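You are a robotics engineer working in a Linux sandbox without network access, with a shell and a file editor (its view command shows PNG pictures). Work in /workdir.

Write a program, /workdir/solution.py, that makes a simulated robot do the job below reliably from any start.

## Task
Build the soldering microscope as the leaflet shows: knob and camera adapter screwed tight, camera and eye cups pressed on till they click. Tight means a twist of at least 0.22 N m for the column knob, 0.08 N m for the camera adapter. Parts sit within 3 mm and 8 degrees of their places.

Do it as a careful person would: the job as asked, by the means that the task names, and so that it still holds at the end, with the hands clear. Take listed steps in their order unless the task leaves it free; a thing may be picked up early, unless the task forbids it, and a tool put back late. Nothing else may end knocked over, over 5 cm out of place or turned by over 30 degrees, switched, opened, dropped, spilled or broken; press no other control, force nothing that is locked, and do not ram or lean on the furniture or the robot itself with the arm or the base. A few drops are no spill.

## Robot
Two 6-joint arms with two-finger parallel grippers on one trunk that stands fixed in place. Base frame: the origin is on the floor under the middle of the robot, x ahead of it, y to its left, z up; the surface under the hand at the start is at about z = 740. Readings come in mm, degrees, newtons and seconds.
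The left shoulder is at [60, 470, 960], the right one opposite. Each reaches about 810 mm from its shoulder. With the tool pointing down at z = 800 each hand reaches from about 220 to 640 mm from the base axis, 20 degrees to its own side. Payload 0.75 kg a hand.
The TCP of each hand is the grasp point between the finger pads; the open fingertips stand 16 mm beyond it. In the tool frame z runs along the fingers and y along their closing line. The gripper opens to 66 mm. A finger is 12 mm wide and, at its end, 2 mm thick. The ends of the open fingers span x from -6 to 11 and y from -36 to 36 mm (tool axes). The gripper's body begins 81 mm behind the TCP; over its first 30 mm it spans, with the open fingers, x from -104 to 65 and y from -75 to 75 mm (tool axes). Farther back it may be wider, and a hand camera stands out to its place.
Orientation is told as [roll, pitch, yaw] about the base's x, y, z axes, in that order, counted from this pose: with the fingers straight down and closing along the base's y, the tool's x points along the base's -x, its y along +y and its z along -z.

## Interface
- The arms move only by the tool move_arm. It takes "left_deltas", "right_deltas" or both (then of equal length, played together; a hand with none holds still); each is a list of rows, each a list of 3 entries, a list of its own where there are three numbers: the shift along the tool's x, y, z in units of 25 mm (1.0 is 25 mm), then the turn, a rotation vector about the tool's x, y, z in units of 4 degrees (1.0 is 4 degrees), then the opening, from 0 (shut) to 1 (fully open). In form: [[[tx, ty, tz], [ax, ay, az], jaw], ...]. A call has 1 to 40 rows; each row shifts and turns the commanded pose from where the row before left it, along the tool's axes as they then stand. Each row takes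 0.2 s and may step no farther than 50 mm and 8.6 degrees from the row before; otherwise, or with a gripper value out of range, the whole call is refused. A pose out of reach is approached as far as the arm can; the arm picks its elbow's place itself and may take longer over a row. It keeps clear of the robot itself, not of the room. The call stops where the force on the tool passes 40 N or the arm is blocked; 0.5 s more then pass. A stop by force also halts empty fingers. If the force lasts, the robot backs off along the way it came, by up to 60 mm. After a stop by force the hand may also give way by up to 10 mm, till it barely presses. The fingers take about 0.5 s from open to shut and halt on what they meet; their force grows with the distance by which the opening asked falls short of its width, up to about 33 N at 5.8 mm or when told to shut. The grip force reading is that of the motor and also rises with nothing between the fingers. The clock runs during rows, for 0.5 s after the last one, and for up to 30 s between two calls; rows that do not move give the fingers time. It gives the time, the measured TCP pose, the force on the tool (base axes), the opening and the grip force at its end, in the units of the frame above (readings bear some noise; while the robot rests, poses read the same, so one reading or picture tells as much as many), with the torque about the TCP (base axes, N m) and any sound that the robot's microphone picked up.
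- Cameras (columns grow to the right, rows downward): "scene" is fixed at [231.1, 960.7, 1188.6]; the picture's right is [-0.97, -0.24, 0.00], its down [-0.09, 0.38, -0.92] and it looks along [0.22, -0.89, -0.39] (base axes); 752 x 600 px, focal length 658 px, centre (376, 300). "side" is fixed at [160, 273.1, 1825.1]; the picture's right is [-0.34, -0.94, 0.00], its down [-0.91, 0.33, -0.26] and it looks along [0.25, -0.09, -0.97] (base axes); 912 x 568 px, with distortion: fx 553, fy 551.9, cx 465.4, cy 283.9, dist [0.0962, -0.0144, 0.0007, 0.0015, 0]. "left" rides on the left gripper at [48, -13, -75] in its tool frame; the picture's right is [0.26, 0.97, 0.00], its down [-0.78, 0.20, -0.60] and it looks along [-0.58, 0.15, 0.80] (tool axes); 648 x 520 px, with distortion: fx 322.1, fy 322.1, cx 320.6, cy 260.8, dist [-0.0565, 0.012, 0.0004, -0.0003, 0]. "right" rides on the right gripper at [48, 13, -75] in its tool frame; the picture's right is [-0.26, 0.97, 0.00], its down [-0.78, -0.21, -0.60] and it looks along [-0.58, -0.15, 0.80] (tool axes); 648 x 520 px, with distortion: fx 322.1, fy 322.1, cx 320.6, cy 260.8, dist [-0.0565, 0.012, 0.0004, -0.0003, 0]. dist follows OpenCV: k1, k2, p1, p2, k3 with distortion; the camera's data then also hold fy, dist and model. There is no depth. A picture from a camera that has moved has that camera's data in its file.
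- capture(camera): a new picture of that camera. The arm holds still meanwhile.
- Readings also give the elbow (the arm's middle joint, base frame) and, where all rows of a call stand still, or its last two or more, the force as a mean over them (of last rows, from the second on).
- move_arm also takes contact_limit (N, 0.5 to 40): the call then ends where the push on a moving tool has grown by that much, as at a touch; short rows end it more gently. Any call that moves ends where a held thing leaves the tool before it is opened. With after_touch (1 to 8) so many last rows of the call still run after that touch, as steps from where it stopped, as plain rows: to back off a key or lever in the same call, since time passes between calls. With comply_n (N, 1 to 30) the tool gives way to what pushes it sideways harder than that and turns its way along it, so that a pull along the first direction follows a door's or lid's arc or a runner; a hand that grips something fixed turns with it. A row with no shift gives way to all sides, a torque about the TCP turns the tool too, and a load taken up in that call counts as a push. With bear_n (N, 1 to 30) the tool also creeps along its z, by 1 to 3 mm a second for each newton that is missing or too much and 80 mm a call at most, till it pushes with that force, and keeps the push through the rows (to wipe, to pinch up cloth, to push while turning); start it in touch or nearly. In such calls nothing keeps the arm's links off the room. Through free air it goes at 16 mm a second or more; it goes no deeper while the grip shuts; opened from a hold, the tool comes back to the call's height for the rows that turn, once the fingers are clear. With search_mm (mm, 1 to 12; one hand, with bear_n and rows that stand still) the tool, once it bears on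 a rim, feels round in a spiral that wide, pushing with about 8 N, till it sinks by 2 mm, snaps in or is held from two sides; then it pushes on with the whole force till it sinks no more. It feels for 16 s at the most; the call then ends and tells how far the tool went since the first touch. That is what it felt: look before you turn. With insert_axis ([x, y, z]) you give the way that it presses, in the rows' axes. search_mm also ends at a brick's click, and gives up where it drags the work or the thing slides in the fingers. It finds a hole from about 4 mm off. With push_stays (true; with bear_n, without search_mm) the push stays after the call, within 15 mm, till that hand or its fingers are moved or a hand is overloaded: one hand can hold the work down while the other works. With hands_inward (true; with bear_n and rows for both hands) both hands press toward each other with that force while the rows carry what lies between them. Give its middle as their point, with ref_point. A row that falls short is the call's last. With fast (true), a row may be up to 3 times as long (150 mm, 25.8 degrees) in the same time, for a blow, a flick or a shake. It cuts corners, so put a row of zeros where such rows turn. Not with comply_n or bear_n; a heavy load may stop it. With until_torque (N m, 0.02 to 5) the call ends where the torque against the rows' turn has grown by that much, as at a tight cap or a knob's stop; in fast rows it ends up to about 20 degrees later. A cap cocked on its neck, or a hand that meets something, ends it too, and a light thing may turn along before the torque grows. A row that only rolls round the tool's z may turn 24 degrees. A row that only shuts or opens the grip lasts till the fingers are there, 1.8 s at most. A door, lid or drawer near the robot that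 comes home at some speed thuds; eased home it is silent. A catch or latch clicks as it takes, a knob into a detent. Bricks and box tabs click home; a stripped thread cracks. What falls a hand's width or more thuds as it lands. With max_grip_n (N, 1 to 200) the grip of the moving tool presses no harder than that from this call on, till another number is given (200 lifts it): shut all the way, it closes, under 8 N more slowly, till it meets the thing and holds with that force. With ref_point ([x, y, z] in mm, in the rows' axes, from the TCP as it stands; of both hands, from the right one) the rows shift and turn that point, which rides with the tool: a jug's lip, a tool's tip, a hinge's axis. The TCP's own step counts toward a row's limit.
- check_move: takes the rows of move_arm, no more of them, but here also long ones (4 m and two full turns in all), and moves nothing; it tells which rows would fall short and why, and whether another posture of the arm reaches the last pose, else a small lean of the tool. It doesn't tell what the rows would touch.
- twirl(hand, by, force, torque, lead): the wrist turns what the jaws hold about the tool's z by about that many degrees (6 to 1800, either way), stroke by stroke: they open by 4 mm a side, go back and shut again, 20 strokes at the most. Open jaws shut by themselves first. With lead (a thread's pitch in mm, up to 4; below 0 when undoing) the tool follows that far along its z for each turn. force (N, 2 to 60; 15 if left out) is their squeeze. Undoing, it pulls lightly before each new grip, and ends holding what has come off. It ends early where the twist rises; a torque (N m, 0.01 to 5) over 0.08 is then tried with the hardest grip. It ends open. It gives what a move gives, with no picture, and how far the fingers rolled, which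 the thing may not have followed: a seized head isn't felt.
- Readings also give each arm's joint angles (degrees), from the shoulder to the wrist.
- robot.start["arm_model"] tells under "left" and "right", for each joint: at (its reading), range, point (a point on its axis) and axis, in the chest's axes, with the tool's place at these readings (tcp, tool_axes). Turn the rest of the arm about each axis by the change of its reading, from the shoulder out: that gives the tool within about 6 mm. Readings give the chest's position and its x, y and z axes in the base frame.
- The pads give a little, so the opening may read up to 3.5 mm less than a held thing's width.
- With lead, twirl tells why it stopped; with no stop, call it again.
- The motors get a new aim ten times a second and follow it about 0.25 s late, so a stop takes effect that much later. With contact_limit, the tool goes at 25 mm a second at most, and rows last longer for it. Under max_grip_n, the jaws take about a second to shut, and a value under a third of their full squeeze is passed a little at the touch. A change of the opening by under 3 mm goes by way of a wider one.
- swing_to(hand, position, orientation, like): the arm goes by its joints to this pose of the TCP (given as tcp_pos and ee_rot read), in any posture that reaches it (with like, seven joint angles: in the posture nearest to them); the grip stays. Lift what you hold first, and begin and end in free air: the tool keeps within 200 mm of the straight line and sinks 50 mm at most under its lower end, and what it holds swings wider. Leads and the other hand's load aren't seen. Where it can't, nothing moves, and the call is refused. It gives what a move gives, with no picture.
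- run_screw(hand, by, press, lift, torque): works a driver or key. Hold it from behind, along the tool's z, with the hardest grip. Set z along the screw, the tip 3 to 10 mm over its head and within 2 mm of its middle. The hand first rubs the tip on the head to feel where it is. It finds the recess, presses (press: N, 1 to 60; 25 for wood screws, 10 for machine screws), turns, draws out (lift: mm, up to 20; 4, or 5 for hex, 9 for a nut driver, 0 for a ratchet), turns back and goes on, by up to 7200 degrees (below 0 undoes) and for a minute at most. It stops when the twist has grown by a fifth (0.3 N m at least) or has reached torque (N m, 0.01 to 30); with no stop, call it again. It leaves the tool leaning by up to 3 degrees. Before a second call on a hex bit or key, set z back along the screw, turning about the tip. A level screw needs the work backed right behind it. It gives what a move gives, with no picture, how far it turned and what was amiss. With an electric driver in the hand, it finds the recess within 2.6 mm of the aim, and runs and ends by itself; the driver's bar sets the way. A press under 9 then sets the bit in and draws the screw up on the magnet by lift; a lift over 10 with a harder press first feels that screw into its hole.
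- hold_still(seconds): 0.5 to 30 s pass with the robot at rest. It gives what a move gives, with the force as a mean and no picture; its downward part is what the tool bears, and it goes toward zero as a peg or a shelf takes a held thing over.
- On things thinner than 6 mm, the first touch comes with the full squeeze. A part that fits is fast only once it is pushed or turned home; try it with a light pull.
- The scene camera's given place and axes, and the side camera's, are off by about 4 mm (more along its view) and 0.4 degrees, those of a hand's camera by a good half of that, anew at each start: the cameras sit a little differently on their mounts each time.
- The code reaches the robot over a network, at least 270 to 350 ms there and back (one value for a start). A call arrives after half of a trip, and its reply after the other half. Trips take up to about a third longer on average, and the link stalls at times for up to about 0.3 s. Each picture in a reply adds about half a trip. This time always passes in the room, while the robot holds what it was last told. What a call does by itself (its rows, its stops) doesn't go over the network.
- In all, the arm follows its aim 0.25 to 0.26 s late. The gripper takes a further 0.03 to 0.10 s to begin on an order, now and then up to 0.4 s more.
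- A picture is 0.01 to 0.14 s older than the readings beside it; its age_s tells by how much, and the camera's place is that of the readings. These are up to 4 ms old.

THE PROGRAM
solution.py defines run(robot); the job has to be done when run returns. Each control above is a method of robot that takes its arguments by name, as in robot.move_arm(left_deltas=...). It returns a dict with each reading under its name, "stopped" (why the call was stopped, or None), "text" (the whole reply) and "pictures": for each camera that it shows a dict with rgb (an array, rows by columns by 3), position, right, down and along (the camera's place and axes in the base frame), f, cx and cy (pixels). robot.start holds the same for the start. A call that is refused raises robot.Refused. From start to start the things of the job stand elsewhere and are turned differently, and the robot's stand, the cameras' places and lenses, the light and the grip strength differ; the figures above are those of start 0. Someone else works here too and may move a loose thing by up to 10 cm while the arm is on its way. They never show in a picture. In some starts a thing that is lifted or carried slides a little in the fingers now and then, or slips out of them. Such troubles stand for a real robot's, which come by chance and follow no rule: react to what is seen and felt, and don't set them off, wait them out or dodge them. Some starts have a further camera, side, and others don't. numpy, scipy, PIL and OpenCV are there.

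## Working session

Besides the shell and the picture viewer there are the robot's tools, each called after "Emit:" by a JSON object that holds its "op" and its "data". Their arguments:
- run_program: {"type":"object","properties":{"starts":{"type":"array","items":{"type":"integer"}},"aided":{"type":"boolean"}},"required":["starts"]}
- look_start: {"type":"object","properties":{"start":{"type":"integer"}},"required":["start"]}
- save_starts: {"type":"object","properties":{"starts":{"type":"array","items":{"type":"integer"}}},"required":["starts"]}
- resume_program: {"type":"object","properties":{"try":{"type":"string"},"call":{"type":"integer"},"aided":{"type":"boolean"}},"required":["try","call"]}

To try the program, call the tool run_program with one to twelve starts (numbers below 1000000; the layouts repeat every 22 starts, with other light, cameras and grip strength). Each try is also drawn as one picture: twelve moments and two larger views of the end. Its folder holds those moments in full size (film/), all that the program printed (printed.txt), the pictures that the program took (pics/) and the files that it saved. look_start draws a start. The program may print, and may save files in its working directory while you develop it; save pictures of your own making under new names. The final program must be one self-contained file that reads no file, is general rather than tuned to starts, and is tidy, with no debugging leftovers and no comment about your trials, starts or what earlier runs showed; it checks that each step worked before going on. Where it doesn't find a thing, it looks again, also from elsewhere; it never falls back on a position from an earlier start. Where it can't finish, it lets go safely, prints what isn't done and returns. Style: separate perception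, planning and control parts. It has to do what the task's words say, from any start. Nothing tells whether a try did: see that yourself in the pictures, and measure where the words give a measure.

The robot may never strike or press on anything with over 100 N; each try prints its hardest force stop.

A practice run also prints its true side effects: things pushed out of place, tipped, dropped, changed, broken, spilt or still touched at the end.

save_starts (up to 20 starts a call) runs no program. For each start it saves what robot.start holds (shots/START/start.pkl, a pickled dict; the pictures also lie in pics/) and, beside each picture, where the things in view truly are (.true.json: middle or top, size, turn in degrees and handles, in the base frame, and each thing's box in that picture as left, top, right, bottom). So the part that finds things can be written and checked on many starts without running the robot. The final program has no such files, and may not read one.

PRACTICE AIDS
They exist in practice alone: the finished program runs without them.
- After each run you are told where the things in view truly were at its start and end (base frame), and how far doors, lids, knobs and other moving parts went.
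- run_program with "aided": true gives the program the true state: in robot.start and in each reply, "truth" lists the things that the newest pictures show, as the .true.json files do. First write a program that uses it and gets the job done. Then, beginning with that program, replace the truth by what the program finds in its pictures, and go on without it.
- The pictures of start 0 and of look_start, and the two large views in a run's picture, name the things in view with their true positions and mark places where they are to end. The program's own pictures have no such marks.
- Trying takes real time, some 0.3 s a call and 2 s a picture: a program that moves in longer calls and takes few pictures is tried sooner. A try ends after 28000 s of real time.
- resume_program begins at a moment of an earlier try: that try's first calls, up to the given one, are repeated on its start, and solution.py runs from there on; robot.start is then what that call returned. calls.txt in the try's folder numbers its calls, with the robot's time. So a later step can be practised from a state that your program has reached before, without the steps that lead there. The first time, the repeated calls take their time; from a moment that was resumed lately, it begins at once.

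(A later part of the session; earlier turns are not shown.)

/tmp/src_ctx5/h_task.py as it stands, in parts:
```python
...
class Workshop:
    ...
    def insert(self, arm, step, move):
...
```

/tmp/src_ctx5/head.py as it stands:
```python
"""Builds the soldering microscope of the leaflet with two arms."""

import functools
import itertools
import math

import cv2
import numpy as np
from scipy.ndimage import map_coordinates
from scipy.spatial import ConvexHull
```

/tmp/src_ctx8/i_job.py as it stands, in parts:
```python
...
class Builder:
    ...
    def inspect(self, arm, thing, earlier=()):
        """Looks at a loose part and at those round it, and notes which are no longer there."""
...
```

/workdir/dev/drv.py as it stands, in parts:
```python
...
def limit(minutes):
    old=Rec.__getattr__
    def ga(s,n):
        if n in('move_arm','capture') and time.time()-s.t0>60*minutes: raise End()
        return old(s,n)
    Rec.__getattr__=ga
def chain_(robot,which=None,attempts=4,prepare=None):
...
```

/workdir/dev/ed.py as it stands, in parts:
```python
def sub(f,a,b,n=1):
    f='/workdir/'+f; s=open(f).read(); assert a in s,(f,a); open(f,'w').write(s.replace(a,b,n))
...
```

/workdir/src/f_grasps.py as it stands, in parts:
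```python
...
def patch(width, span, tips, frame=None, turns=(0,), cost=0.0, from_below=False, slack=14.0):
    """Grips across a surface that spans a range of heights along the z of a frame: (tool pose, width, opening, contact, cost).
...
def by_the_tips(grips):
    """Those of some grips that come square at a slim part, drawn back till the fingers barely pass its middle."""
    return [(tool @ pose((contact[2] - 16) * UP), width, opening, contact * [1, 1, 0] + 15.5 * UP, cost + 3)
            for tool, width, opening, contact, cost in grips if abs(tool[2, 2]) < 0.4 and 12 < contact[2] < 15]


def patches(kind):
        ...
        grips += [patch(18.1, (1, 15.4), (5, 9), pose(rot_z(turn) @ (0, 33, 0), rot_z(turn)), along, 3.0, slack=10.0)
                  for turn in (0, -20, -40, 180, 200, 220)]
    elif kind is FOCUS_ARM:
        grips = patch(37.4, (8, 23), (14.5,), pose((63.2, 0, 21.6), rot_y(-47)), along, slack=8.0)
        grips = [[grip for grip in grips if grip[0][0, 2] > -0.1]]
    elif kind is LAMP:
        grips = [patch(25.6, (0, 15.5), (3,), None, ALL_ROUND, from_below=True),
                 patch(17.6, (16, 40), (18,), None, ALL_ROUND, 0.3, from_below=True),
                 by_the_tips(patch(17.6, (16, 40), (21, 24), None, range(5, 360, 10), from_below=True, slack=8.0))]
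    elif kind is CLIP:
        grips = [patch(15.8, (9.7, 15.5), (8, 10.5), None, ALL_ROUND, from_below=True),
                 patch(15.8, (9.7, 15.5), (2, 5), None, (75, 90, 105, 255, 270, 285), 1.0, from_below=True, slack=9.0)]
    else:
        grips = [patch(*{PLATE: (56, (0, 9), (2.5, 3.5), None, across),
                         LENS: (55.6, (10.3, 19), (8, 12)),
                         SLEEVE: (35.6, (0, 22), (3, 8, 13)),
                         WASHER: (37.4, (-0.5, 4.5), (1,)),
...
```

```bash
cd /workdir && python - <<'E'
import sys; sys.path.insert(0,'dev')
from ed import *
import inspect,ed
print(inspect.getsource(ed))
E
cat dev/g1.py dev/sim.py dev/rec.py dev/g5.py; cat /tmp/rt.py
```

```text
def sub(f,a,b,n=1):
    f='/workdir/'+f; s=open(f).read(); assert a in s,(f,a); open(f,'w').write(s.replace(a,b,n))
def cut(f,a,b,new=''):
    f='/workdir/'+f; s=open(f).read(); i=s.index(a); j=s.index(b,i+1) if b else len(s); open(f,'w').write(s[:i]+new+s[j:]); return s[i:j]

from c import *
import time,resource
def worlds():
    out={int(f.split('world')[-1][:-4]):f for f in glob.glob('/workdir/dev/world[0-9]*.pkl')}
    for f in sorted(glob.glob('/workdir/runs/*/state_stock.pk')): out[int(f.split('_start')[1].split('/')[0])%22]=f
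    return out
def loadworld(s):
    f=worlds()[s]
    if f.endswith('.pk'):
        b=state.restore(f,None); return b.world,{h:a.calibration for h,a in b.arms.items()}
    poses,clutter,cal=pickle.load(open(f,'rb')); w=World(); w.clutter=clutter
    for t,p in zip([w.mat,w.stand,w.leaflet]+w.parts,poses): t.pose=p
    w.map_fixtures()
    return w,cal
def lean(T): return angle_between(T[:3,2],-UP)
if __name__=='__main__':
  if '-g' in sys.argv:
    for k in dict.fromkeys(KIT):
        t0=time.time(); g=grips_of(k); print(k.name,len(patches(k)),len(g),round(time.time()-t0,1),end=' | ')
    print(len(FINGER_SKIN),len(BODY_SKIN))
  for s in [int(a) for a in sys.argv[1:] if a.isdigit()] or sorted(worlds())[('-odd' in sys.argv)::1+('-odd' in sys.argv or '-even' in sys.argv)]:
    w,cal=loadworld(s); print('==',s,w.stand.pose[:3,3].round(),[t.kind.name for t in w.parts if t.pose is None] or ''); T0=time.time(); total=0
    for st in leaflet_steps():
        t0=time.time(); out=''; ths=[t for t in w.parts if t.kind is st.kind and not t.seated]; th=ths[0]; P0=None
        for n in range(8):
            opts=[(*Planner(w,cal,t).plan(st),t) for t in ths if t.pose is not None]
            c,m,th=min(opts,key=lambda o:o[0],default=(99,None,th))
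            if m is None:
                m=next(filter(None,(Planner(w,cal,t).make_way(st) for t in ths if t.pose is not None)),None)
                if m is not None: out+=f' CLEAR {m.thing.kind.name} {m.hand[0]} @{m.goal[0,3]:.0f},{m.goal[1,3]:.0f}'; m.thing.pose=m.goal; total+=1; continue
            if m is None: out+=' NONE '+str([(t.middle.round(),t.pose[2,2].round(1)) for t in ths if t.pose is not None]); break
            a,b=th.pose@m.grip,m.goal@m.grip; total+=1
            out+=f' [{c:.1f} {m.hand[0]} {lean(a):.0f}>{lean(b):.0f} w{m.width:.0f}'+('' if m.is_final else f' @{b[0,3]:.0f},{b[1,3]:.0f} z{m.goal[2,2]:.1f}')+']'
            th.pose=m.goal
            if m.is_final: break
        th.pose=st.goal(w); th.seat_on(st.bearer(w),th.pose); st.thing=th
        if '-v' in sys.argv or n>1 or c>4.5: print(f'  {st.kind.name:15s}{time.time()-t0:4.1f}s',out)
    print('  carries',total,'time',round(time.time()-T0),'MB',resource.getrusage(0).ru_maxrss//1024)
# offline smoke test: a kinematic fake robot with a known world and no pictures
from c import *
import g1,traceback
class FakeRobot:
    class Refused(Exception): pass
    def __init__(s):
        s.q={h:PARKED.copy() for h in HANDS}; s.open={h:66. for h in HANDS}; s.start=s.reply(); s.log=[]; s.rows=0; s.calls=0
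    def reply(s,**k):
        r=dict(text='',stopped=None,pictures={})
        for h in HANDS:
            T=forward(h,s.q[h]); R=T[:3,:3]@TOOL_DOWN.T
            r.update({h+'_tcp_pos':T[:3,3],h+'_ee_rot':np.degrees([math.atan2(R[2,1],R[2,2]),-math.asin(R[2,0]),math.atan2(R[1,0],R[0,0])]),h+'_joint angles':np.insert(s.q[h],2,0),h+'_opening':s.open[h],h+'_wrist_force':np.zeros(3),h+'_wrist_torque':np.zeros(3)})
        return {**r,**k}
def install(b):
    r=b.shop.robot
    def send(a,commands,rest=2,wait=0,**o):
        r.calls+=1; r.rows+=len(commands)+rest+wait; stop=None; q=a.q
        if 'until_torque' in o:
            r.n=getattr(r,'n',0)+1
            if r.n%19>=16: stop='the torque grew'; commands=commands[:1]
        for c in commands:
            assert np.isfinite(c).all(); p=a.play(q); q=np.clip(q,c-p,c+p)
        r.q[a.hand]=q; m=b.handler.moves.get(a.hand); r.open[a.hand]=a.jaw*66 if a.jaw else m.width
        a.read(r.reply(stopped=stop,text='heard: snap'*(a.slack is not None))); a.slack=(commands[-1]-q) if len(commands) else a.slack
    Arm.send=send
    class F:
        views=[None]; things=[]
        def misses(s,*a): return False
        def support(s,*a): return 1.
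        def tally(s,*a): return np.array([1,1])
    Workshop.look=lambda s,*a,**k:F(); Workshop.interpret=Workshop.look; Workshop.shot=lambda *a:None
    L._ns.update(note=lambda *a:print('  ',*[x for x in a if isinstance(x,(str,int,float,Exception))]) if '-v' in sys.argv and a[0] in('==','range','steady','SETBACK') or a[0]=='SETBACK' else None,tell=lambda *a:None)
for s in [int(a) for a in sys.argv[1:] if a.isdigit()]:
    r=FakeRobot(); b=Builder(r); w,cal=g1.loadworld(s); b.world=b.shop.world=b.handler.world=w; b.ATTEMPTS=2; t0=time.time()
    for h in HANDS: b.arms[h].calibration=cal[h]
    install(b); print('==',s)
    for st in b.steps:
        try: b.do(st)
        except Setback as e:
            print('FAILED',e); b.free_hands(st); t=st.thing=next(t for t in w.parts if t.kind is st.kind and not t.seated); t.pose=st.goal(w); t.seat_on(st.bearer(w),t.pose)
    for k,a in((8,3),(12,-3),(5,-3)):
        t=b.steps[k].thing; t.move_to(turned_about(t.pose,apply(t.pose,t.kind.mouth),rot_z(a))); b.handler.straighten(b.steps[k]); t.move_to(b.steps[k].goal(w))
    b.set_straight(); b.leave(); print('moves',r.calls,'rows',r.rows,'cpu',round(time.time()-t0))
# dev-only: records calls, replays them offline
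import pickle,time,glob,json,cv2,numpy as np,os
class Rec:
    current=None
    def __init__(s,robot,base=0): Rec.current=s; s._last=('start',{}); s.t0=time.time(); s.base=base; s._r=robot; s.start=robot.start; s.Refused=robot.Refused; s.log=[('start',{},s._strip(robot.start),0)]; s.t=0; s.truth=None; s.t0=time.time()
    def _strip(s,r):
        o={k:v for k,v in r.items() if k!='pictures'}
        o['pictures']={c:{**p,'rgb':cv2.imencode('.png',np.asarray(p['rgb']),[cv2.IMWRITE_PNG_COMPRESSION,1])[1]} for c,p in (r.get('pictures') or {}).items()}
        with open('log.pk','ab') as f: pickle.dump((getattr(s,'_last',('start',{})),o),f)
        return None
    def __getattr__(s,n):
        f=getattr(s._r,n)
        def g(**k):
            t=time.time(); r=f(**k); s.t+=time.time()-t; s.truth=r.get('truth') if n=='capture' else s.truth; s._last=(n,k); s.log.append((n,time.time()-t,s._strip(r))); return r
        return g
def readlog(d,pics=True):
    out=[]
    with open(d+'/log.pk','rb') as f:
        while True:
            try: (n,k),r=pickle.load(f)
            except EOFError: return out
            out.append((n,k,r))
def unpack(r): return {**r,'pictures':{c:{**p,'rgb':cv2.imdecode(p['rgb'],1)} for c,p in r['pictures'].items()}}
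class End(BaseException): pass
class Replay:
    class Refused(Exception): pass
    def __init__(s,d,i=0): s.L=readlog(d); s.start=unpack(s.L[0][2]); s.i=i
    def __getattr__(s,n):
        def g(**k):
            j=s.i+1
            if n=='capture':
                while j<len(s.L) and s.L[j][0]!='capture': j+=1
            elif j<len(s.L) and s.L[j][0]=='capture': return unpack([l for l in s.L[:j] if l[0]!='capture'][-1][2])
            if j>=len(s.L): raise End()
            s.i=j; return unpack(s.L[j][2])
        return g
# offline: steadying grips, stroke ranges and pokes for each stand position
from c import *
import g1,time
class FA:
    def __init__(s,hand,cal): s.hand,s.calibration=hand,cal; s.hold=None; s.opening=45; s.jaw=0
    tool=Arm.tool; solid=Arm.solid; held=Arm.held
w,cal=g1.loadworld(9)
for t in w.parts: t.is_caught=False
w.leaflet.pose=None; w.clutter=[]
for x,y in [(503,40),(552,40),(502,-60),(551,-112),(502,-110),(451,40),(452,-210),(453,-10),(452,-110),(403,-10)]:
    w.mat.pose=w.stand.pose=pose((x,y,740)); w.map_fixtures(); steps=leaflet_steps(); w.stand.riders=[]
    for t in w.parts: t.pose=None; t.bearer=None; t.riders=[]
    out=f'({x},{y})'; t0=time.time()
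    for st in steps:
        th=next(t for t in w.parts if t.kind is st.kind and not t.seated); th.pose=st.goal(w); st.thing=th
        if st.pitch:
            for hand in HANDS:
                m=Planner(w,cal,th).in_place([hand],True)
                if m is None: out+=f' {hand[0]}:-'; continue
                arm=FA(hand,cal[hand]); arm.hold=Hold(th,inverse(m.grip),m.contact); arm.q=cal[hand].joints(th.pose@m.grip)
                s=Strokes(arm,Mating(w,st,th.pose),m.opening); s.find_range(Space(cal[hand],w.field([th]))); out+=f' {st.kind.name[-4:]} {hand[0]} {g1.lean(th.pose@m.grip):.0f} [{s.first},{s.last}]'
                if st.on is not None:
                    for share in (1,.7,.4,0):
                        h=Planner(w,cal,st.on.thing,further=s.sweep(share)).in_place([OTHER[hand]])
                        if h is not None: break
                    if h is None: out+=' NOHOLD'; continue
                    T=st.on.thing.pose@h.grip; s.find_range(Space(cal[hand],w.field([th],[arm_solid(h.hand,cal[h.hand].rough_joints(T),T,h.width)])))
                    out+=f' hold{share} w{h.width:.0f} {g1.lean(T):.0f} [{s.first},{s.last}]'
        th.seat_on(st.bearer(w),th.pose)
    out+='\n      '
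    for st in steps:
        if st.kind in POKES:
            for turn in (1,-1):
                m=Planner(w,cal,st.thing).poke(turn); out+=f' {st.kind.name[:4]}{turn:+d} '+('NONE' if m is None else f'{m.hand[0]} {g1.lean(st.thing.pose@m.grip):.0f} {-(st.thing.pose@m.grip)[:3,2]@m.lift:.1f}')
    print(out,round(time.time()-t0))
import sys,runpy; sys.path.insert(0,'/workdir/dev')
from rec import Replay
r=Replay('/workdir/runs/027_start9')
runpy.run_path('/workdir/solution.py')['run'](r)
```

```bash
cd /workdir && cat src/head.py src/g_control.py src/h_scene.py
```

```text
"""Builds the soldering microscope of the leaflet with two arms."""

import copy
import functools
import itertools
import math
import re

import cv2
import numpy as np
from scipy.ndimage import map_coordinates
from scipy.sparse.csgraph import dijkstra
from scipy.spatial import ConvexHull
# ======================================================================================
# Control: moving soft arms with friction to where they should be
# ======================================================================================

STILL = ([0.0, 0.0, 0.0], [0.0, 0.0, 0.0])
PLAY, PLAY_UNDER_LOAD = np.array([0.28, 0.22, 0.46, 0.16, 0.13, 0.33]), np.array([0, 0.72, 0, 0, 0, 0])
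SAG = np.array([1.7, 0.7, 0.55, 0.32])
STIFFNESS = np.array([1.2, 3.0, 3.3, 0.5, 0.45, 0.17])


def eased(length):
    """Shares of a way of `length` full rows at which rows end, with a gentle start and stop."""
    steps = np.array([0.4, 0.8] + [1.0] * max(math.ceil(length - 2.4), 0) + [0.7, 0.35, 0.15])
    return np.cumsum(steps) / steps.sum()


class Arm:
    """One arm with its gripper and camera.

    A joint stays put while its command lies within its play of it, and trails the command by that much while
    it moves. `slack` is the command less the reading, apart from the arm's sag; each move is led by the play.
    """

    def __init__(self, robot, hand):
        self.robot, self.hand = robot, hand
        self.calibration = Calibration(hand)
        self.slack, self.jaw = np.zeros(6), 1.0
        self.hold, self.partner, self.sounds = None, None, []
        self.read(robot.start)

    def settle_on(self, T):
        """Refines the coarse joint readings so that they give the finer reading of the tool's pose."""
        for _ in range(3):
            now, points, axes = chain(self.hand, self.q)
            change = np.c_[np.radians(np.cross(axes, now[:3, 3] - points)), 3 * axes]
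            gap = twist_between(now, T) * [1, 1, 1, 3, 3, 3]
            self.q = self.q + np.linalg.solve(change @ change.T + 0.02 * np.eye(6), change @ gap)

    def read(self, reply):
        roll, pitch, yaw = reply[f"{self.hand}_ee_rot"]
        self.q = np.delete(np.array(reply[f"{self.hand}_joint angles"], float), 2)
        self.settle_on(pose(reply[f"{self.hand}_tcp_pos"], rot_z(yaw) @ rot_y(pitch) @ rot_x(roll) @ TOOL_DOWN))
        self.opening = float(reply[f"{self.hand}_opening"])
        self.force = np.array(reply[f"{self.hand}_wrist_force"], float)
        self.torque = np.array(reply[f"{self.hand}_wrist_torque"], float)
        self.stopped = reply.get("stopped")
        self.sounds += re.findall("snap|click|pop", " ".join(re.findall("heard.*", reply.get("text", "").lower())))
        if self.hold is not None:
            self.held.pose = self.tool @ self.hold.place

    @property
    def held(self):
        return self.hold and self.hold.thing

    @property
    def tool(self):
        return self.calibration.tool(self.q)

    @property
    def solid(self):
        return arm_solid(self.hand, self.q, self.tool, self.opening)

    def picture(self):
        """A new view from the hand's camera, whose pose is still the motors' reading."""
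        return View(self.robot.capture(camera=self.hand)["pictures"][self.hand])

    def play(self, q):
        """The joints' play in one posture or many; at the shoulder it grows with the load."""
        return PLAY + PLAY_UNDER_LOAD * np.abs(gravity_loads(self.hand, q)[..., :1])

    def aim(self, command):
        """The tool pose to ask for, so that the sagging joints get a command."""
        return forward(self.hand, command - np.r_[0, SAG * gravity_loads(self.hand, command), 0])

    def send(self, commands, rest=2, wait=0, **options):
        """Plays commanded joint postures as rows, with some rows at rest before and after."""
        rows, command = [STILL] * wait, self.q + self.slack
        before = self.aim(command)
        for command in commands:
            after = self.aim(command)
            step = inverse(before) @ after
            turn = vec_of(step[:3, :3]).round(4)
            count = max(1, math.ceil(norm(step[:3, 3]) / 48), math.ceil(norm(turn) / 8.3))
            rows += [((rot_vec(-turn * k / count) @ step[:3, 3] / (25 * count)).tolist(), (turn / (4 * count)).tolist())
                     for k in range(count)]
            before = after
        rows = [[*row, self.jaw] for row in rows + [STILL] * rest]
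        for first in range(0, len(rows), 40):
            reply, resting = self.robot.move_arm(**{f"{self.hand}_deltas": rows[first:first + 40]}, **options), self.partner.q
            self.read(reply)
            self.partner.read(reply)
            self.partner.slack = self.partner.slack + resting - self.partner.q
            if self.stopped:
                break
        self.slack = np.zeros(6) if self.stopped else command - self.q
        if self.held is not None and "left the tool" in (self.stopped or ""):
            raise Slip(f"the {self.held.kind.name} slipped from the fingers")

    def lead(self, postures):
        """For each posture in turn, the slack with which each joint gets there; a joint at rest is eased."""
        slacks, before, slack = [], self.q, self.slack
        for q, play in zip(postures, self.play(postures)):
            moving = np.abs(q - before) > 0.004
            slack = np.where(moving, np.sign(q - before) * play, np.clip(slack, -0.6 * play, 0.6 * play))
            slacks.append(slack)
            before = np.where(moving, q, before)
        return np.array(slacks)

    def follow(self, postures, **options):
        """Moves through joint postures in free air."""
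        start, slacks = self.q, self.lead(postures)
        self.send(postures + slacks, **options)
        if not self.stopped:
            play = self.play(postures[-1])
            way = np.sign(slacks[-1]) * (np.abs(slacks[-1]) > 0.9 * play)
            arrived = (way != 0) & (((self.q - start) * way > 0.04) | (np.abs(postures[-1] - start) > 4))
            self.slack = np.where(arrived, way * play, np.clip(self.slack, -play, play))

    def travel(self, postures, gaps):
        """Moves along a route, the slower the less room there is."""
        tools = forward(self.hand, postures)
        steps = np.array([twist_between(a, b) for a, b in zip(tools, tools[1:])])
        rows = np.max([np.linalg.norm(steps[:, :3], axis=1) / 36, np.linalg.norm(steps[:, 3:], axis=1) / 7,
                       np.abs(np.diff(postures, axis=0)).max(1) / 8], 0)
        pace = np.clip(gaps[1:] / TRAVEL_GAP, 0.4, 1.0 if self.hold is None else 0.75)
        length = np.r_[0, np.cumsum(rows / pace + 1e-9)]
        places = eased(length[-1]) * length[-1]
        self.follow(np.array([np.interp(places, length, column) for column in postures.T]).T)

    def postures_along(self, poses):
        """Joint readings for true tool poses that lead on from where the tool is."""
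        here = self.calibration.joints(self.tool)
        postures = [self.calibration.joints(T) for T in poses]
        if here is None or any(q is None for q in postures):
            raise Setback(f"the {self.hand} arm cannot reach that far")
        return np.array(postures) + (self.q - here if np.abs(self.q - here).max() < 1 else 0)

    def line(self, goal, step):
        """Tool poses on the straight way to a goal, at most `step` mm apart."""
        start = self.tool
        twist = twist_between(start, goal)
        length = max(norm(twist[:3]), 4 * norm(twist[3:])) / step
        shares = eased(length) if length > 2 else np.array([0.45, 0.85, 1.0])
        return [nudged(start, twist * share) for share in shares]

    def glide(self, goal, step=14.0, **options):
        """Moves the tool straight to a pose through free air."""
        self.follow(self.postures_along(self.line(goal, step)), **options)

    def push(self, postures, force, **options):
        """Follows postures while in touch, with the joints wound up to exert a force at the TCP."""
        T, points, axes = chain(self.hand, self.q)
        windup = np.cross(axes, T[:3, 3] - points) @ force / 1000 / STIFFNESS
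        shares = np.minimum(np.arange(1, len(postures) + 1) / min(len(postures), 3), 1)
        self.send(postures + self.lead(postures) + np.outer(shares, windup), **options)

    def press(self, goal, force=(0, 0, 0), step=3.0, **options):
        """Moves the tool straight toward a pose while in touch."""
        self.push(self.postures_along(self.line(goal, step)), force, **options)

    def learn(self, goal, gain, free=None):
        """Corrects the slack by how far the arm has missed a goal, or only the line through it along `free`."""
        miss = twist_between(self.tool, goal)
        if free is not None:
            miss = np.r_[miss[:3] - free * (miss[:3] @ free), 0, 0, 0]
        here, there = self.postures_along([self.tool, nudged(self.tool, miss)])
        self.slack = self.slack - gain * (there - here)

    def relax(self):
        """Lets the command come back to where the arm is, so that it presses on nothing."""
        if np.abs(self.slack / self.play(self.q)).max() > 0.3:
            self.send([self.q + self.slack * share for share in (0.5, 0.15, 0.0)])

    def set_jaw(self, opening, rest=3, **options):
        self.jaw = float(np.clip(opening / FULL_OPENING, 0, 1))
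        self.send([], rest=rest, **options)


class RunUp:
    """A repeatable way to bring an arm to poses along an axis.

    Each joint comes from the same side every time, and from far enough to take up its play.
    """

    PROFILE = np.array([(1, 1), (1, 1), (1, 1), (0.85, 0.55), (0.68, 0.15), (0.5, 0), (0.32, 0), (0.16, 0), (0.05, 0), (0, 0)])

    def __init__(self, arm, goal, axis, rise=15.0):
        low, high = arm.postures_along([goal, shifted(goal, rise * axis)])
        T, points, axes = chain(arm.hand, low)
        play, self.arm, self.way = arm.play(low), arm, high - low
        side = np.sign(self.way + 0.5 * play * np.clip(np.cross(axes, T[:3, 3] - points) @ axis / 100, -1, 1))
        travel = np.maximum(side * self.way, 0)
        self.lead = side * play
        self.offsets = side * (self.PROFILE @ [travel, np.maximum(play - travel, 0)]) - self.lead
        self.offsets[:2] += 2 * self.lead

    def to(self, goal, **options):
        arm = self.arm
        end = arm.postures_along([goal])[0]
        back = float(np.clip((end + self.way - arm.q) @ self.way / (self.way @ self.way), 0, 1))
        lift = [arm.q + self.lead * lead + self.way * back * share for lead, share in ((0.6, 0.25), (1, 0.65))]
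        arm.send(np.r_[lift, end + self.offsets], **options)

# ======================================================================================
# Control: taking the arms round the room, and looking
# ======================================================================================


class Workshop:
    """The two arms and what they know of the table."""

    def __init__(self, robot):
        self.robot, self.world = robot, World()
        self.arms = {hand: Arm(robot, hand) for hand in HANDS}
        for hand, arm in self.arms.items():
            arm.partner = self.arms[OTHER[hand]]

    def space(self, arm, alone=False):
        """The room as an arm meets it now, or would without the other."""
        load = None if arm.held is None else apply(arm.hold.place, arm.held.kind.skin)
        field = self.world.field([arm.held], [] if alone else [arm.partner.solid])
        return Space(arm.calibration, field, max(arm.opening, arm.jaw * FULL_OPENING), load)

    def try_to_go(self, arm, postures, space=None):
        """Takes an arm to the first of some joint postures to which it has a free route; tells whether it had."""
        space = space or self.space(arm)
        routes = (space.route(arm.q, q) for q in itertools.islice((q for q in postures if q is not None), 4))
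        route = next(filter(None, routes), None)
        if route is not None:
            arm.travel(*route)
            if arm.stopped:
                raise Setback(f"the {arm.hand} arm was stopped on its way: {arm.stopped}")
        return route is not None

    def go(self, arm, tools):
        """Takes the tool to the first of some poses that leaves it room, or else to the roomiest."""
        space = self.space(arm)
        postures = [q for q in map(arm.calibration.joints, tools) if q is not None]
        if not self.try_to_go(arm, sorted(postures, key=lambda q: -min(space.gap(q), 17.0)), space):
            raise Setback(f"the {arm.hand} arm finds no free way")

    def face(self, arm, point, distances, direction, near=None, unhidden=True):
        """Points a hand's camera at a point; tells whether that could be done."""
        space = self.space(arm)
        obstacles = Solid.union([self.world.obstacles([arm.held, arm.partner.held]), arm.partner.solid]) if unhidden else None
        return self.try_to_go(arm, space.lookouts(point, distances, direction, arm.q if near is None else near, obstacles), space)

    def park(self, arm):
        """Takes an arm out of the way, if it has a free route."""
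        return np.abs(arm.q - PARKED).max() < 6 or self.try_to_go(arm, [PARKED])

    def take_arm(self, hand):
        """The arm of that side, with the other one out of its way."""
        arm = self.arms[hand]
        if not (self.park(arm.partner) or (self.park(arm) and self.park(arm.partner))):
            raise Setback(f"the {arm.partner.hand} arm finds no way out")
        return arm

    def shot(self, arm):
        """A picture from a hand's camera, with what both arms hide in it."""
        view, other = arm.picture(), arm.partner
        camera = inverse(arm.tool @ arm.calibration.mount)
        view.blockers = finger_blockers(camera @ arm.tool, arm.opening) + finger_blockers(camera @ other.tool, other.opening)
        view.blockers += other.solid.subset(np.s_[2:]).placed(camera).bounding_planes()
        return arm, view, arm.q

    def look(self, arm, things=(), helper=None, earlier=(), shaken=False):
        """Takes pictures, and fits the hands' cameras, what the first holds, the assembly and the given things to them."""
        seated = sorted(self.world.seated(), key=lambda t: t.solid.distance(arm.tool[None, :3, 3], 999)[0])
        shots = [self.shot(a) for a in (arm, helper) if a is not None]
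        near = [thing for top in [*things, *seated[:4]] for thing in top.stack if thing is not self.world.stand]
        return self.interpret(shots, list(dict.fromkeys(near)), earlier, shaken)

    def interpret(self, shots, things=(), earlier=(), shaken=False):
        """Fits cameras and things to new shots and earlier views, and learns from that where the arms truly are."""
        world, (holder, first, posture), marks = self.world, shots[0], [self.world.mat, self.world.stand, *things]
        world.steady(shaken)
        changes = [arm.calibration.place(view, q) for arm, view, q in shots]
        views, hold = [view for _, view, _ in shots] + list(earlier), holder.hold
        before = {mover: mover.pose for mover in [world.stand, *world.seated(), *things, *views]}

        def run_fit():
            for mover, where in before.items():
                mover.pose = where
            if hold is not None:
                hold.ready(first.pose @ inverse(holder.calibration.mount))
            return Fit(views, marks + [holder.held] * (hold is not None), world, holder.held).run()

        fit = run_fit()
        for thing in world.seated():
            if has_swung(thing, fit):
                before.update({rider: rider.pose for rider in world.seated() if thing in rider.stack})
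                world.steady(shaken)
                fit = run_fit()
        if hold is not None:
            if hold.has_slipped(fit, holder.calibration.mount):
                fit = run_fit()
            hold.take_in(fit, holder.calibration.mount)
        placed = False
        for (arm, view, _), change in reversed(list(zip(shots, changes))):
            found, expected = fit.tally(marks, [view])
            placed = found > max(25, 0.5 * expected) or (placed and fit.support(holder.held, views[1:]) > 0.5)
            if placed:
                arm.calibration.learn(change, twist_between(before[view], view.pose), view.cov, fit.cov_of(view))
                view.cov = fit.cov_of(view)
            else:
                view.pose = before[view]
        keep_what_shows(fit, [thing for thing in (world.stand, *world.parts) if thing in before], before)
        if hold is not None:
            holder.held.pose = holder.calibration.tool(posture) @ hold.place
        return fit

    def watch(self, holder, point):
        """Brings the other hand's camera to where it sees a point from aside of the holder's line of sight."""
        helper, across = holder.partner, unit(holder.tool[:3, 1] * [1, 1, 0])
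        natural = unit((point - shoulder(helper.hand)) * [1, 1, 0])
        direction = unit(across * np.sign(across @ natural) + natural) - 0.4 * UP
        return helper if self.face(helper, point, (150, 190, 250, 320), direction) else None

    def locate_stand(self):
        """Finds the mat with the stand on it; its pose then anchors everything else."""
        pictures = {name: picture for name, picture in self.robot.start["pictures"].items() if name not in HANDS}
        for _ in range(3):
            views = [View(picture) for picture in pictures.values()]
            where = find_mat(views)
            if where is not None:
                both = Thing(MAT_WITH_STAND, where, spread((8, 8, 0), (0, 0, 1.5)))
                Fit(views, [both], self.world).run()
                self.world.mat.pose = self.world.stand.pose = both.pose
                return
            pictures = {name: self.robot.capture(camera=name)["pictures"][name] for name in pictures}
        raise Setback("the mat is not in sight")

    def sweep(self, arm, spots, turn=0.0):
        """Shots from above of some points of the bench, each from its distance and from a side of its own."""
        shots = []
        for index, (point, distance) in enumerate(spots):
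            direction = unit(point - shoulder(arm.hand)) * [0.5, 0.5, 0] + rot_z(140 * index + turn) @ [0.25, 0, -1]
            if self.face(arm, point, (distance, distance + 70), direction, unhidden=False):
                shots.append(self.shot(arm))
        return shots

    def survey(self, turn=0.0):
        """Looks over the whole table with both hands; returns the views."""
        views = []
        for hand in HANDS:
            arm, side = self.take_arm(hand), SIDE[hand]
            spots = [((0, 40 * side), 360), ((-50, 0), 330)]
            for row, y in enumerate((80, 200, 320, 450)):
                spots += [((x, y * side), 265 + x / 8) for x in (-140, 20, 180)[::1 - 2 * (row % 2)]]
            shots = self.sweep(arm, [(apply(self.world.mat.pose, (*spot, 15)), distance) for spot, distance in spots], turn)
            if not arm.calibration.is_mounted:
                arm.calibration.mount = fit_mount(hand, [(view, arm.opening) for _, view, _ in shots[::3]])
                arm.calibration.is_mounted = True
                for _, view, _ in shots:
                    view.blockers = finger_blockers(inverse(arm.calibration.mount), arm.opening)
            views += [self.interpret([shot]).views[0] for shot in shots]
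        return views

    def take_stock(self):
        """Finds all that is on the table, with the arms kept well above it meanwhile."""
        world = self.world
        self.locate_stand()
        behind = apply(world.stand.pose, (COLUMN_X + 90, 0, 0))[0]
        world.clutter = [Solid.of(box((190, 1300), (-1200, 1200), (TABLE_Z, TABLE_Z + 85), WOOD)
                                  + box((behind, 1300), (-1200, 1200), (TABLE_Z, TABLE_Z + 280), WOOD))]
        world.map_fixtures()
        views = self.survey()
        world.clutter = []
        finder = Finder(views, world)
        finder.find_leaflet()
        finder.find_cloths()
        for thing, guess in finder.find(world.parts).items():
            if guess.lift:
                world.clutter.append(Solid.of(tube(16, -guess.lift, -0.5, WOOD, at=thing.pose[:3, 3])))
        world.map_fixtures()

    def review(self):
        """Looks at the assembly with both hands, from either side of its front."""
        point, arms = apply(self.world.stand.pose, (30, 0, 150)), []
        for arm in self.arms.values():
            arm.jaw = 1.0
            if self.face(arm, point, (290, 340, 400), (0.8, -0.45 * SIDE[arm.hand], -0.4), unhidden=False):
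                arms.append(arm)
        if not arms:
            raise Setback("no hand gets a view of the microscope")
        return self.interpret([self.shot(arm) for arm in arms], self.world.seated(), shaken=True)

    def planner(self, thing, further=()):
        return Planner(self.world, {hand: arm.calibration for hand, arm in self.arms.items()}, thing, further=further)

    def search(self, point=None, turn=0.0):
        """Looks for the parts that have gone astray, round a point or else all over the table."""
        world = self.world
        for arm in self.arms.values():
            arm.jaw = 1.0
        if point is None:
            views = self.survey(turn)
        else:
            arm = self.take_arm(min(HANDS, key=lambda hand: norm(point - shoulder(hand))))
            spots = [(np.r_[point[:2], TABLE_Z + 20] + rot_z(turn + angle) @ (55, 0, 0), 270) for angle in (0, 90, 180, 270)]
            views = [self.interpret([shot]).views[0] for shot in self.sweep(arm, spots, turn)]
        if views:
            for thing in world.loose():
                world.loosen(thing)
                nearest = sorted(views, key=lambda view: norm(view.eye - thing.middle))[:4]
                where, fit = thing.pose, Fit(nearest, [thing], world).run(rough=False)
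                if fit.support(thing) < 0.6:
                    thing.pose = None if fit.misses(thing) else where
            Finder(views, world).find([t for t in world.parts if t.pose is None])
```

```bash
cd /workdir && python - <<'E'
import sys; sys.path.insert(0,'dev')
from ed import *
sub('src/f_grasps.py',"by_the_tips(patch(17.6, (16, 40), (21, 24), None, range(5, 360, 10), from_below=True, slack=8.0))","by_the_tips(patch(25.6, (0, 15.5), (1, 3), None, range(5, 360, 10), from_below=True, slack=8.0))")
E
(time python dev/g1.py 11 -v) 2>&1 | tail -30 &
(time python dev/sim.py 9 -v) > /tmp/sim9.txt 2>&1 ; wait; tail -12 /tmp/sim9.txt
```

```text
== 11 [ 452. -109.  740.] 
  stage plate     0.8s  [5.3 l 10>10 w56 @367,28 z1.0] [1.6 r 10>10 w56]
  stage clip      4.2s  [0.7 r 39>40 w16]
  stage clip      1.9s  [4.4 l 40>40 w16 @382,29 z1.0] [0.7 r 30>30 w16]
  spot lamp       7.7s  [0.4 r 40>40 w26]
  spot lamp       6.2s  [19.2 r 38>23 w26 @512,-562 z0.0] [4.1 r 39>50 w26 @360,43 z1.0] [0.5 r 20>20 w26]
  ring light      2.3s  [11.6 l 40>40 w27 @393,33 z1.0] [4.0 r 40>40 w27]
  guard lens      0.3s  [0.8 r 10>10 w56]
  spacer sleeve   0.3s  [0.4 r 40>40 w36]
  focus arm       0.5s  [6.6 l 11>3 w37 @386,33 z1.0] [2.8 r 37>37 w37]
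  column washer   0.2s  [1.3 r 40>40 w37]
  column knob     0.4s  [1.0 r 29>50 w40]
  zoom body       1.4s  [8.5 r 30>120 w58]
  prism head      2.7s  [1.0 r 10>10 w58]
  camera adapter  0.9s  [5.5 r 38>60 w31 @400,41 z1.0] [0.5 r 40>40 w31]
  camera          0.5s  [0.4 r 50>50 w44]
  eyepiece        0.7s  [0.3 r 10>31 w30]
  eyepiece        0.2s  [0.3 l 40>69 w30]
  eye cup         0.5s  [0.5 r 40>48 w34]
  eye cup         0.2s  [0.5 r 10>24 w34]
  carries 26 time 32 MB 228

real	0m33.171s
user	0m31.781s
sys	0m0.634s
   range 15 -90 0.0
   == camera right True 40.000000023203064
   == eyepiece right True 29.7 49.01937013642314
   == eyepiece left True 29.7 31.474948901025524
   == eye cup right True 41.70356532402537
   == eye cup right True 69.33083445580623
The microscope is built.
moves 431 rows 6690 cpu 44

real	0m45.582s
user	0m44.880s
sys	0m0.332s
```

```bash
cd /workdir && cat > solution.py <<'E'
import sys; sys.path.insert(0,'/workdir/dev')
from drv import *
limit(118)
def run(robot):
    chain_(robot)
E
(time python dev/g5.py) > /tmp/g5.txt 2>&1 &
(cd /tmp/t_start9 && rm -f notes.txt log.pk && timeout 170 python /tmp/rt.py; tail -5 notes.txt) 2>&1 | tail -12; wait; cat /tmp/g5.txt; df -h /workdir /tmp | tail -2; du -sh runs
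```

```text
Traceback (most recent call last):
  File "/tmp/rt.py", line 3, in <module>
    r=Replay('/workdir/runs/027_start9')
  File "/workdir/dev/rec.py", line 27, in __init__
    def __init__(s,d,i=0): s.L=readlog(d); s.start=unpack(s.L[0][2]); s.i=i
                               ~~~~~~~^^^
  File "/workdir/dev/rec.py", line 18, in readlog
    with open(d+'/log.pk','rb') as f:
         ~~~~^^^^^^^^^^^^^^^^^^
FileNotFoundError: [Errno 2] No such file or directory: '/workdir/runs/027_start9/log.pk'
tail: cannot open 'notes.txt' for reading: No such file or directory
(503,40) knob l 60 [5,-80] knob r 60 [5,-35] pter l 40 [5,-90] hold1 w58 70 [5,-90] pter r 50 [5,-55] hold1 w58 70 [5,-55]
       ring+1 l 90 1.0 ring-1 r 80 1.0 focu+1 l 90 1.0 focu-1 r 90 1.0 pris+1 l 90 1.0 pris-1 l 80 1.0 7
(552,40) knob l 60 [5,-45] r:- pter l 50 [0,-80] hold1 w58 90 [0,-80] pter r 60 [0,-40] hold1 w58 70 [0,-40]
       ring+1 l 80 1.0 ring-1 r 80 1.0 focu+1 l 90 1.0 focu-1 r 80 1.0 pris+1 l 90 1.0 pris-1 l 80 1.0 3
(502,-60) knob l 60 [0,-25] knob r 50 [5,-80] pter l 50 [5,-45] hold1 w58 70 [5,-45] pter r 40 [5,-90] hold1 w58 70 [5,-90]
       ring+1 l 80 1.0 ring-1 r 90 1.0 focu+1 l 90 1.0 focu-1 r 90 1.0 pris+1 r 80 1.0 pris-1 l 90 1.0 3
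(551,-112) l:- knob r 50 [10,-65] l:- pter r 40 [15,-90] hold1 w30 87 [15,-40]
       ring+1 l 80 1.0 ring-1 r 90 1.0 focu+1 l 80 1.0 focu-1 r 90 1.0 pris+1 r 80 1.0 pris-1 r 80 1.0 2
(502,-110) l:- knob r 50 [15,-90] l:- pter r 40 [15,-90] hold1 w58 80 [15,-90]
       ring+1 l 70 0.9 ring-1 r 90 1.0 focu+1 l 80 1.0 focu-1 r 90 1.0 pris+1 r 80 1.0 pris-1 r 80 1.0 2
(451,40) knob l 50 [10,-90] knob r 60 [10,-65] pter l 40 [15,-90] hold1 w58 70 [15,-90] pter r 50 [10,-85] hold1 w58 70 [10,-85]
       ring+1 l 90 1.0 ring-1 r 90 1.0 focu+1 l 90 1.0 focu-1 r 90 1.0 pris+1 l 90 1.0 pris-1 l 90 1.0 3
(452,-210) l:- knob r 30 [25,-90] l:- pter r 10 [25,-90] hold1 w58 90 [25,-90]
       ring+1 l 80 1.0 ring-1 r 90 1.0 focu+1 l 80 1.0 focu-1 r 90 1.0 pris+1 r 90 0.9 pris-1 r 80 1.0 2
(453,-10) knob l 50 [10,-65] knob r 50 [10,-75] pter l 40 [10,-80] hold1 w58 70 [10,-80] pter r 40 [10,-90] hold1 w58 70 [10,-90]
       ring+1 l 90 1.0 ring-1 r 90 1.0 focu+1 l 90 1.0 focu-1 r 90 1.0 pris+1 l 90 1.0 pris-1 l 90 1.0 4
(452,-110) knob l 80 [0,-15] knob r 40 [10,-90] pter l 50 [10,-30] hold1 w58 70 [10,-30] pter r 40 [25,-90] hold1 w58 70 [25,-90]
       ring+1 l 80 1.0 ring-1 r 90 1.0 focu+1 l 90 1.0 focu-1 r 90 1.0 pris+1 r 80 1.0 pris-1 l 90 1.0 3
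(403,-10) knob l 50 [5,-90] knob r 50 [15,-90] pter l 40 [5,-90] hold1 w58 70 [5,-90] pter r 40 [15,-90] hold1 w58 70 [15,-90]
       ring+1 l 80 1.0 ring-1 r 90 1.0 focu+1 l 90 1.0 focu-1 r 90 1.0 pris+1 l 90 1.0 pris-1 l 90 1.0 3

real	0m34.134s
user	0m33.824s
sys	0m0.291s
/dev/vda        252G  2.6G   79G   4% /
/dev/vda        252G  2.6G   79G   4% /
909M	runs
```

```bash
cd /workdir && ls -la runs/*/log.pk* 2>/dev/null | awk '{print $5,$9}' | tail -20; ls -la runs/029_start6; cat dev/ex.py dev/state.py; cat dev/load.py
```

```text
34936213 runs/020_start35/log.pk
40265229 runs/020_start7/log.pk
15183803 runs/022_start13/log.pk
5589653 runs/023_start0/log.pk
5618058 runs/024_start0/log.pk
9214988 runs/025_start0/log.pk
10741531 runs/026_start0/log.pk
37658354 runs/027_start2/log.pk
0 runs/028_start10/log.pk
0 runs/028_start14/log.pk
0 runs/028_start15/log.pk
0 runs/028_start17/log.pk
0 runs/028_start18/log.pk
0 runs/028_start19/log.pk
0 runs/028_start4/log.pk
0 runs/028_start5/log.pk
0 runs/028_start6/log.pk
0 runs/028_start7/log.pk
0 runs/028_start8/log.pk
0 runs/028_start9/log.pk
total 4880
drwxr-xr-x  3 agent agent    4096 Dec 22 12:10 .
drwxr-xr-x 74 agent agent    4096 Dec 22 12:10 ..
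-rw-r--r--  1 agent agent   16000 Jan  1  1970 calls.txt
-rw-r--r--  1 agent agent 1168389 Jan  1  1970 film.png
-rw-r--r--  1 agent agent 3225565 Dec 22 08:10 lite.pk
-rw-r--r--  1 agent agent   28168 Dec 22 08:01 notes.txt
drwxr-xr-x  2 agent agent    4096 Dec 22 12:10 ov
-rw-r--r--  1 agent agent     248 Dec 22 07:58 printed.txt
-rw-r--r--  1 agent agent     595 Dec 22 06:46 solution.py
-rw-r--r--  1 agent agent   40209 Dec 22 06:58 state_0done.pk
-rw-r--r--  1 agent agent   40676 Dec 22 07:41 state_10done.pk
-rw-r--r--  1 agent agent   40693 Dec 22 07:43 state_11done.pk
-rw-r--r--  1 agent agent   40211 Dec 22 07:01 state_1done.pk
-rw-r--r--  1 agent agent   40212 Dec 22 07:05 state_2done.pk
-rw-r--r--  1 agent agent   40216 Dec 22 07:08 state_3done.pk
-rw-r--r--  1 agent agent   40220 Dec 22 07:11 state_4done.pk
-rw-r--r--  1 agent agent   40224 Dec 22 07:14 state_5done.pk
-rw-r--r--  1 agent agent   40229 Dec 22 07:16 state_6done.pk
-rw-r--r--  1 agent agent   40233 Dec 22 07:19 state_7done.pk
-rw-r--r--  1 agent agent   40653 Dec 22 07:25 state_8done.pk
-rw-r--r--  1 agent agent   40666 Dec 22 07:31 state_9done.pk
-rw-r--r--  1 agent agent   32517 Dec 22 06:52 state_stock.pk
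-rw-r--r--  1 agent agent     131 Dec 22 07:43 states.txt
-rw-r--r--  1 agent agent     498 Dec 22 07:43 times.txt
from c import *
# ex.py RUNPREFIX: extracts the logs without pictures
for d in sorted(glob.glob(f'/workdir/runs/{sys.argv[1]}_start*')):
    out=[]
    with open(d+'/log.pk','rb') as f:
        while True:
            try: (n,k),r=pickle.load(f)
            except EOFError: break
            r={a:b for a,b in r.items() if a not in('pictures','arm_model')}; out.append((n,k,r))
    pickle.dump(out,open(d+'/lite.pk','wb'))
# dev-only: checkpoints of the Workshop for resume_program
import pickle,load as L
import sys,types
def kinds(): return {v.name:v for v in L._ns.values() if isinstance(v,L._ns['Kind'])}
class P(pickle.Pickler):
    def persistent_id(s,o):
        if isinstance(o,L._ns['Kind']): return o.name
        if type(o).__name__ in('Rec','Replay'): return 'robot'
        if type(o).__name__=='Field': return 'field'
def save(ws,name):
    robot=ws.shop.robot; n=getattr(robot,'base',0)+len(robot.log)-1
    with open(f'state_{name}.pk','wb') as f: P(f).dump(ws)
    open('states.txt','a').write(f'{name} {n}\n')
    import time; open('times.txt','a').write(f'{name} {n} wall {time.time()-robot.t0:.0f} calls {robot.t:.0f} cpu {time.process_time():.0f}\n')
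def restore(path,robot):
    K=kinds()
    class U(pickle.Unpickler):
        def persistent_load(s,i): return robot if i=='robot' else None if i=='field' else K[i]
        def find_class(s,m,n): return getattr(robot,'Refused',KeyError) if n.endswith('Refused') else super().find_class(m,n)
    w=U(open(path,'rb')).load()
    for t in [w.world.mat,w.world.stand,w.world.leaflet]+w.world.parts:
        if 'bearer' not in t.__dict__: t.bearer,t.riders,t.shunned=None,[],[]
        t.__dict__.setdefault('is_caught',False)
        t.__dict__.setdefault('seat',None)
    for a in w.arms.values(): a.sounds=[]
    w.world.map_fixtures()
    for s,n in zip(w.steps,L._ns['leaflet_steps']()): s.__dict__.update({k:v for k,v in n.__dict__.items() if k not in('on','thing')})
    for s in w.steps:
        t=s.thing
        if t is not None and t.seated and t.seat is None:
            n=L._ns; g=s.goal(w.world)
            if g[:3,2]@t.pose[:3,2]<0: g=g@n['pose'](2*t.kind.middle*n['UP'],n['rot_x'](180))
            t.seat=n['inverse'](t.bearer.pose)@g@n['pose'](t.kind.mouth)
    return w
import glob,os,sys,json,pickle,time
_ns=globals()
def load(*names):
    fs=['/workdir/src/head.py']+[f for f in sorted(glob.glob('/workdir/src/?_*.py')) if not names or any(os.path.basename(f).startswith(n) for n in names)]
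    for p in fs: exec(compile(open(p).read(),p,'exec'),_ns)
```

```bash
cd /tmp/t_start9 && sed -i 's#027_start9#027_start2#' /tmp/rt.py && rm -f notes.txt log.pk && (timeout 200 python /tmp/rt.py; tail -8 notes.txt | cut -c1-220) 2>&1 | tail -14; cp -r /workdir/src /tmp/src_run030
```

```text
Trying again: the fingers do not get round the stage plate.
Trying again: the ring light is not where it was.
  File "/workdir/src/h_scene.py", line 58, in shot
    view, other = arm.picture(), arm.partner
                  ~~~~~~~~~~~^^
  File "/workdir/src/g_control.py", line 65, in picture
    return View(self.robot.capture(camera=self.hand)["pictures"][self.hand])
                ~~~~~~~~~~~~~~~~~~~~~~~~~~~~~~~~~~~~~~~~~~~~~~~~^^^^^^^^^^^
KeyError: 'left'
```

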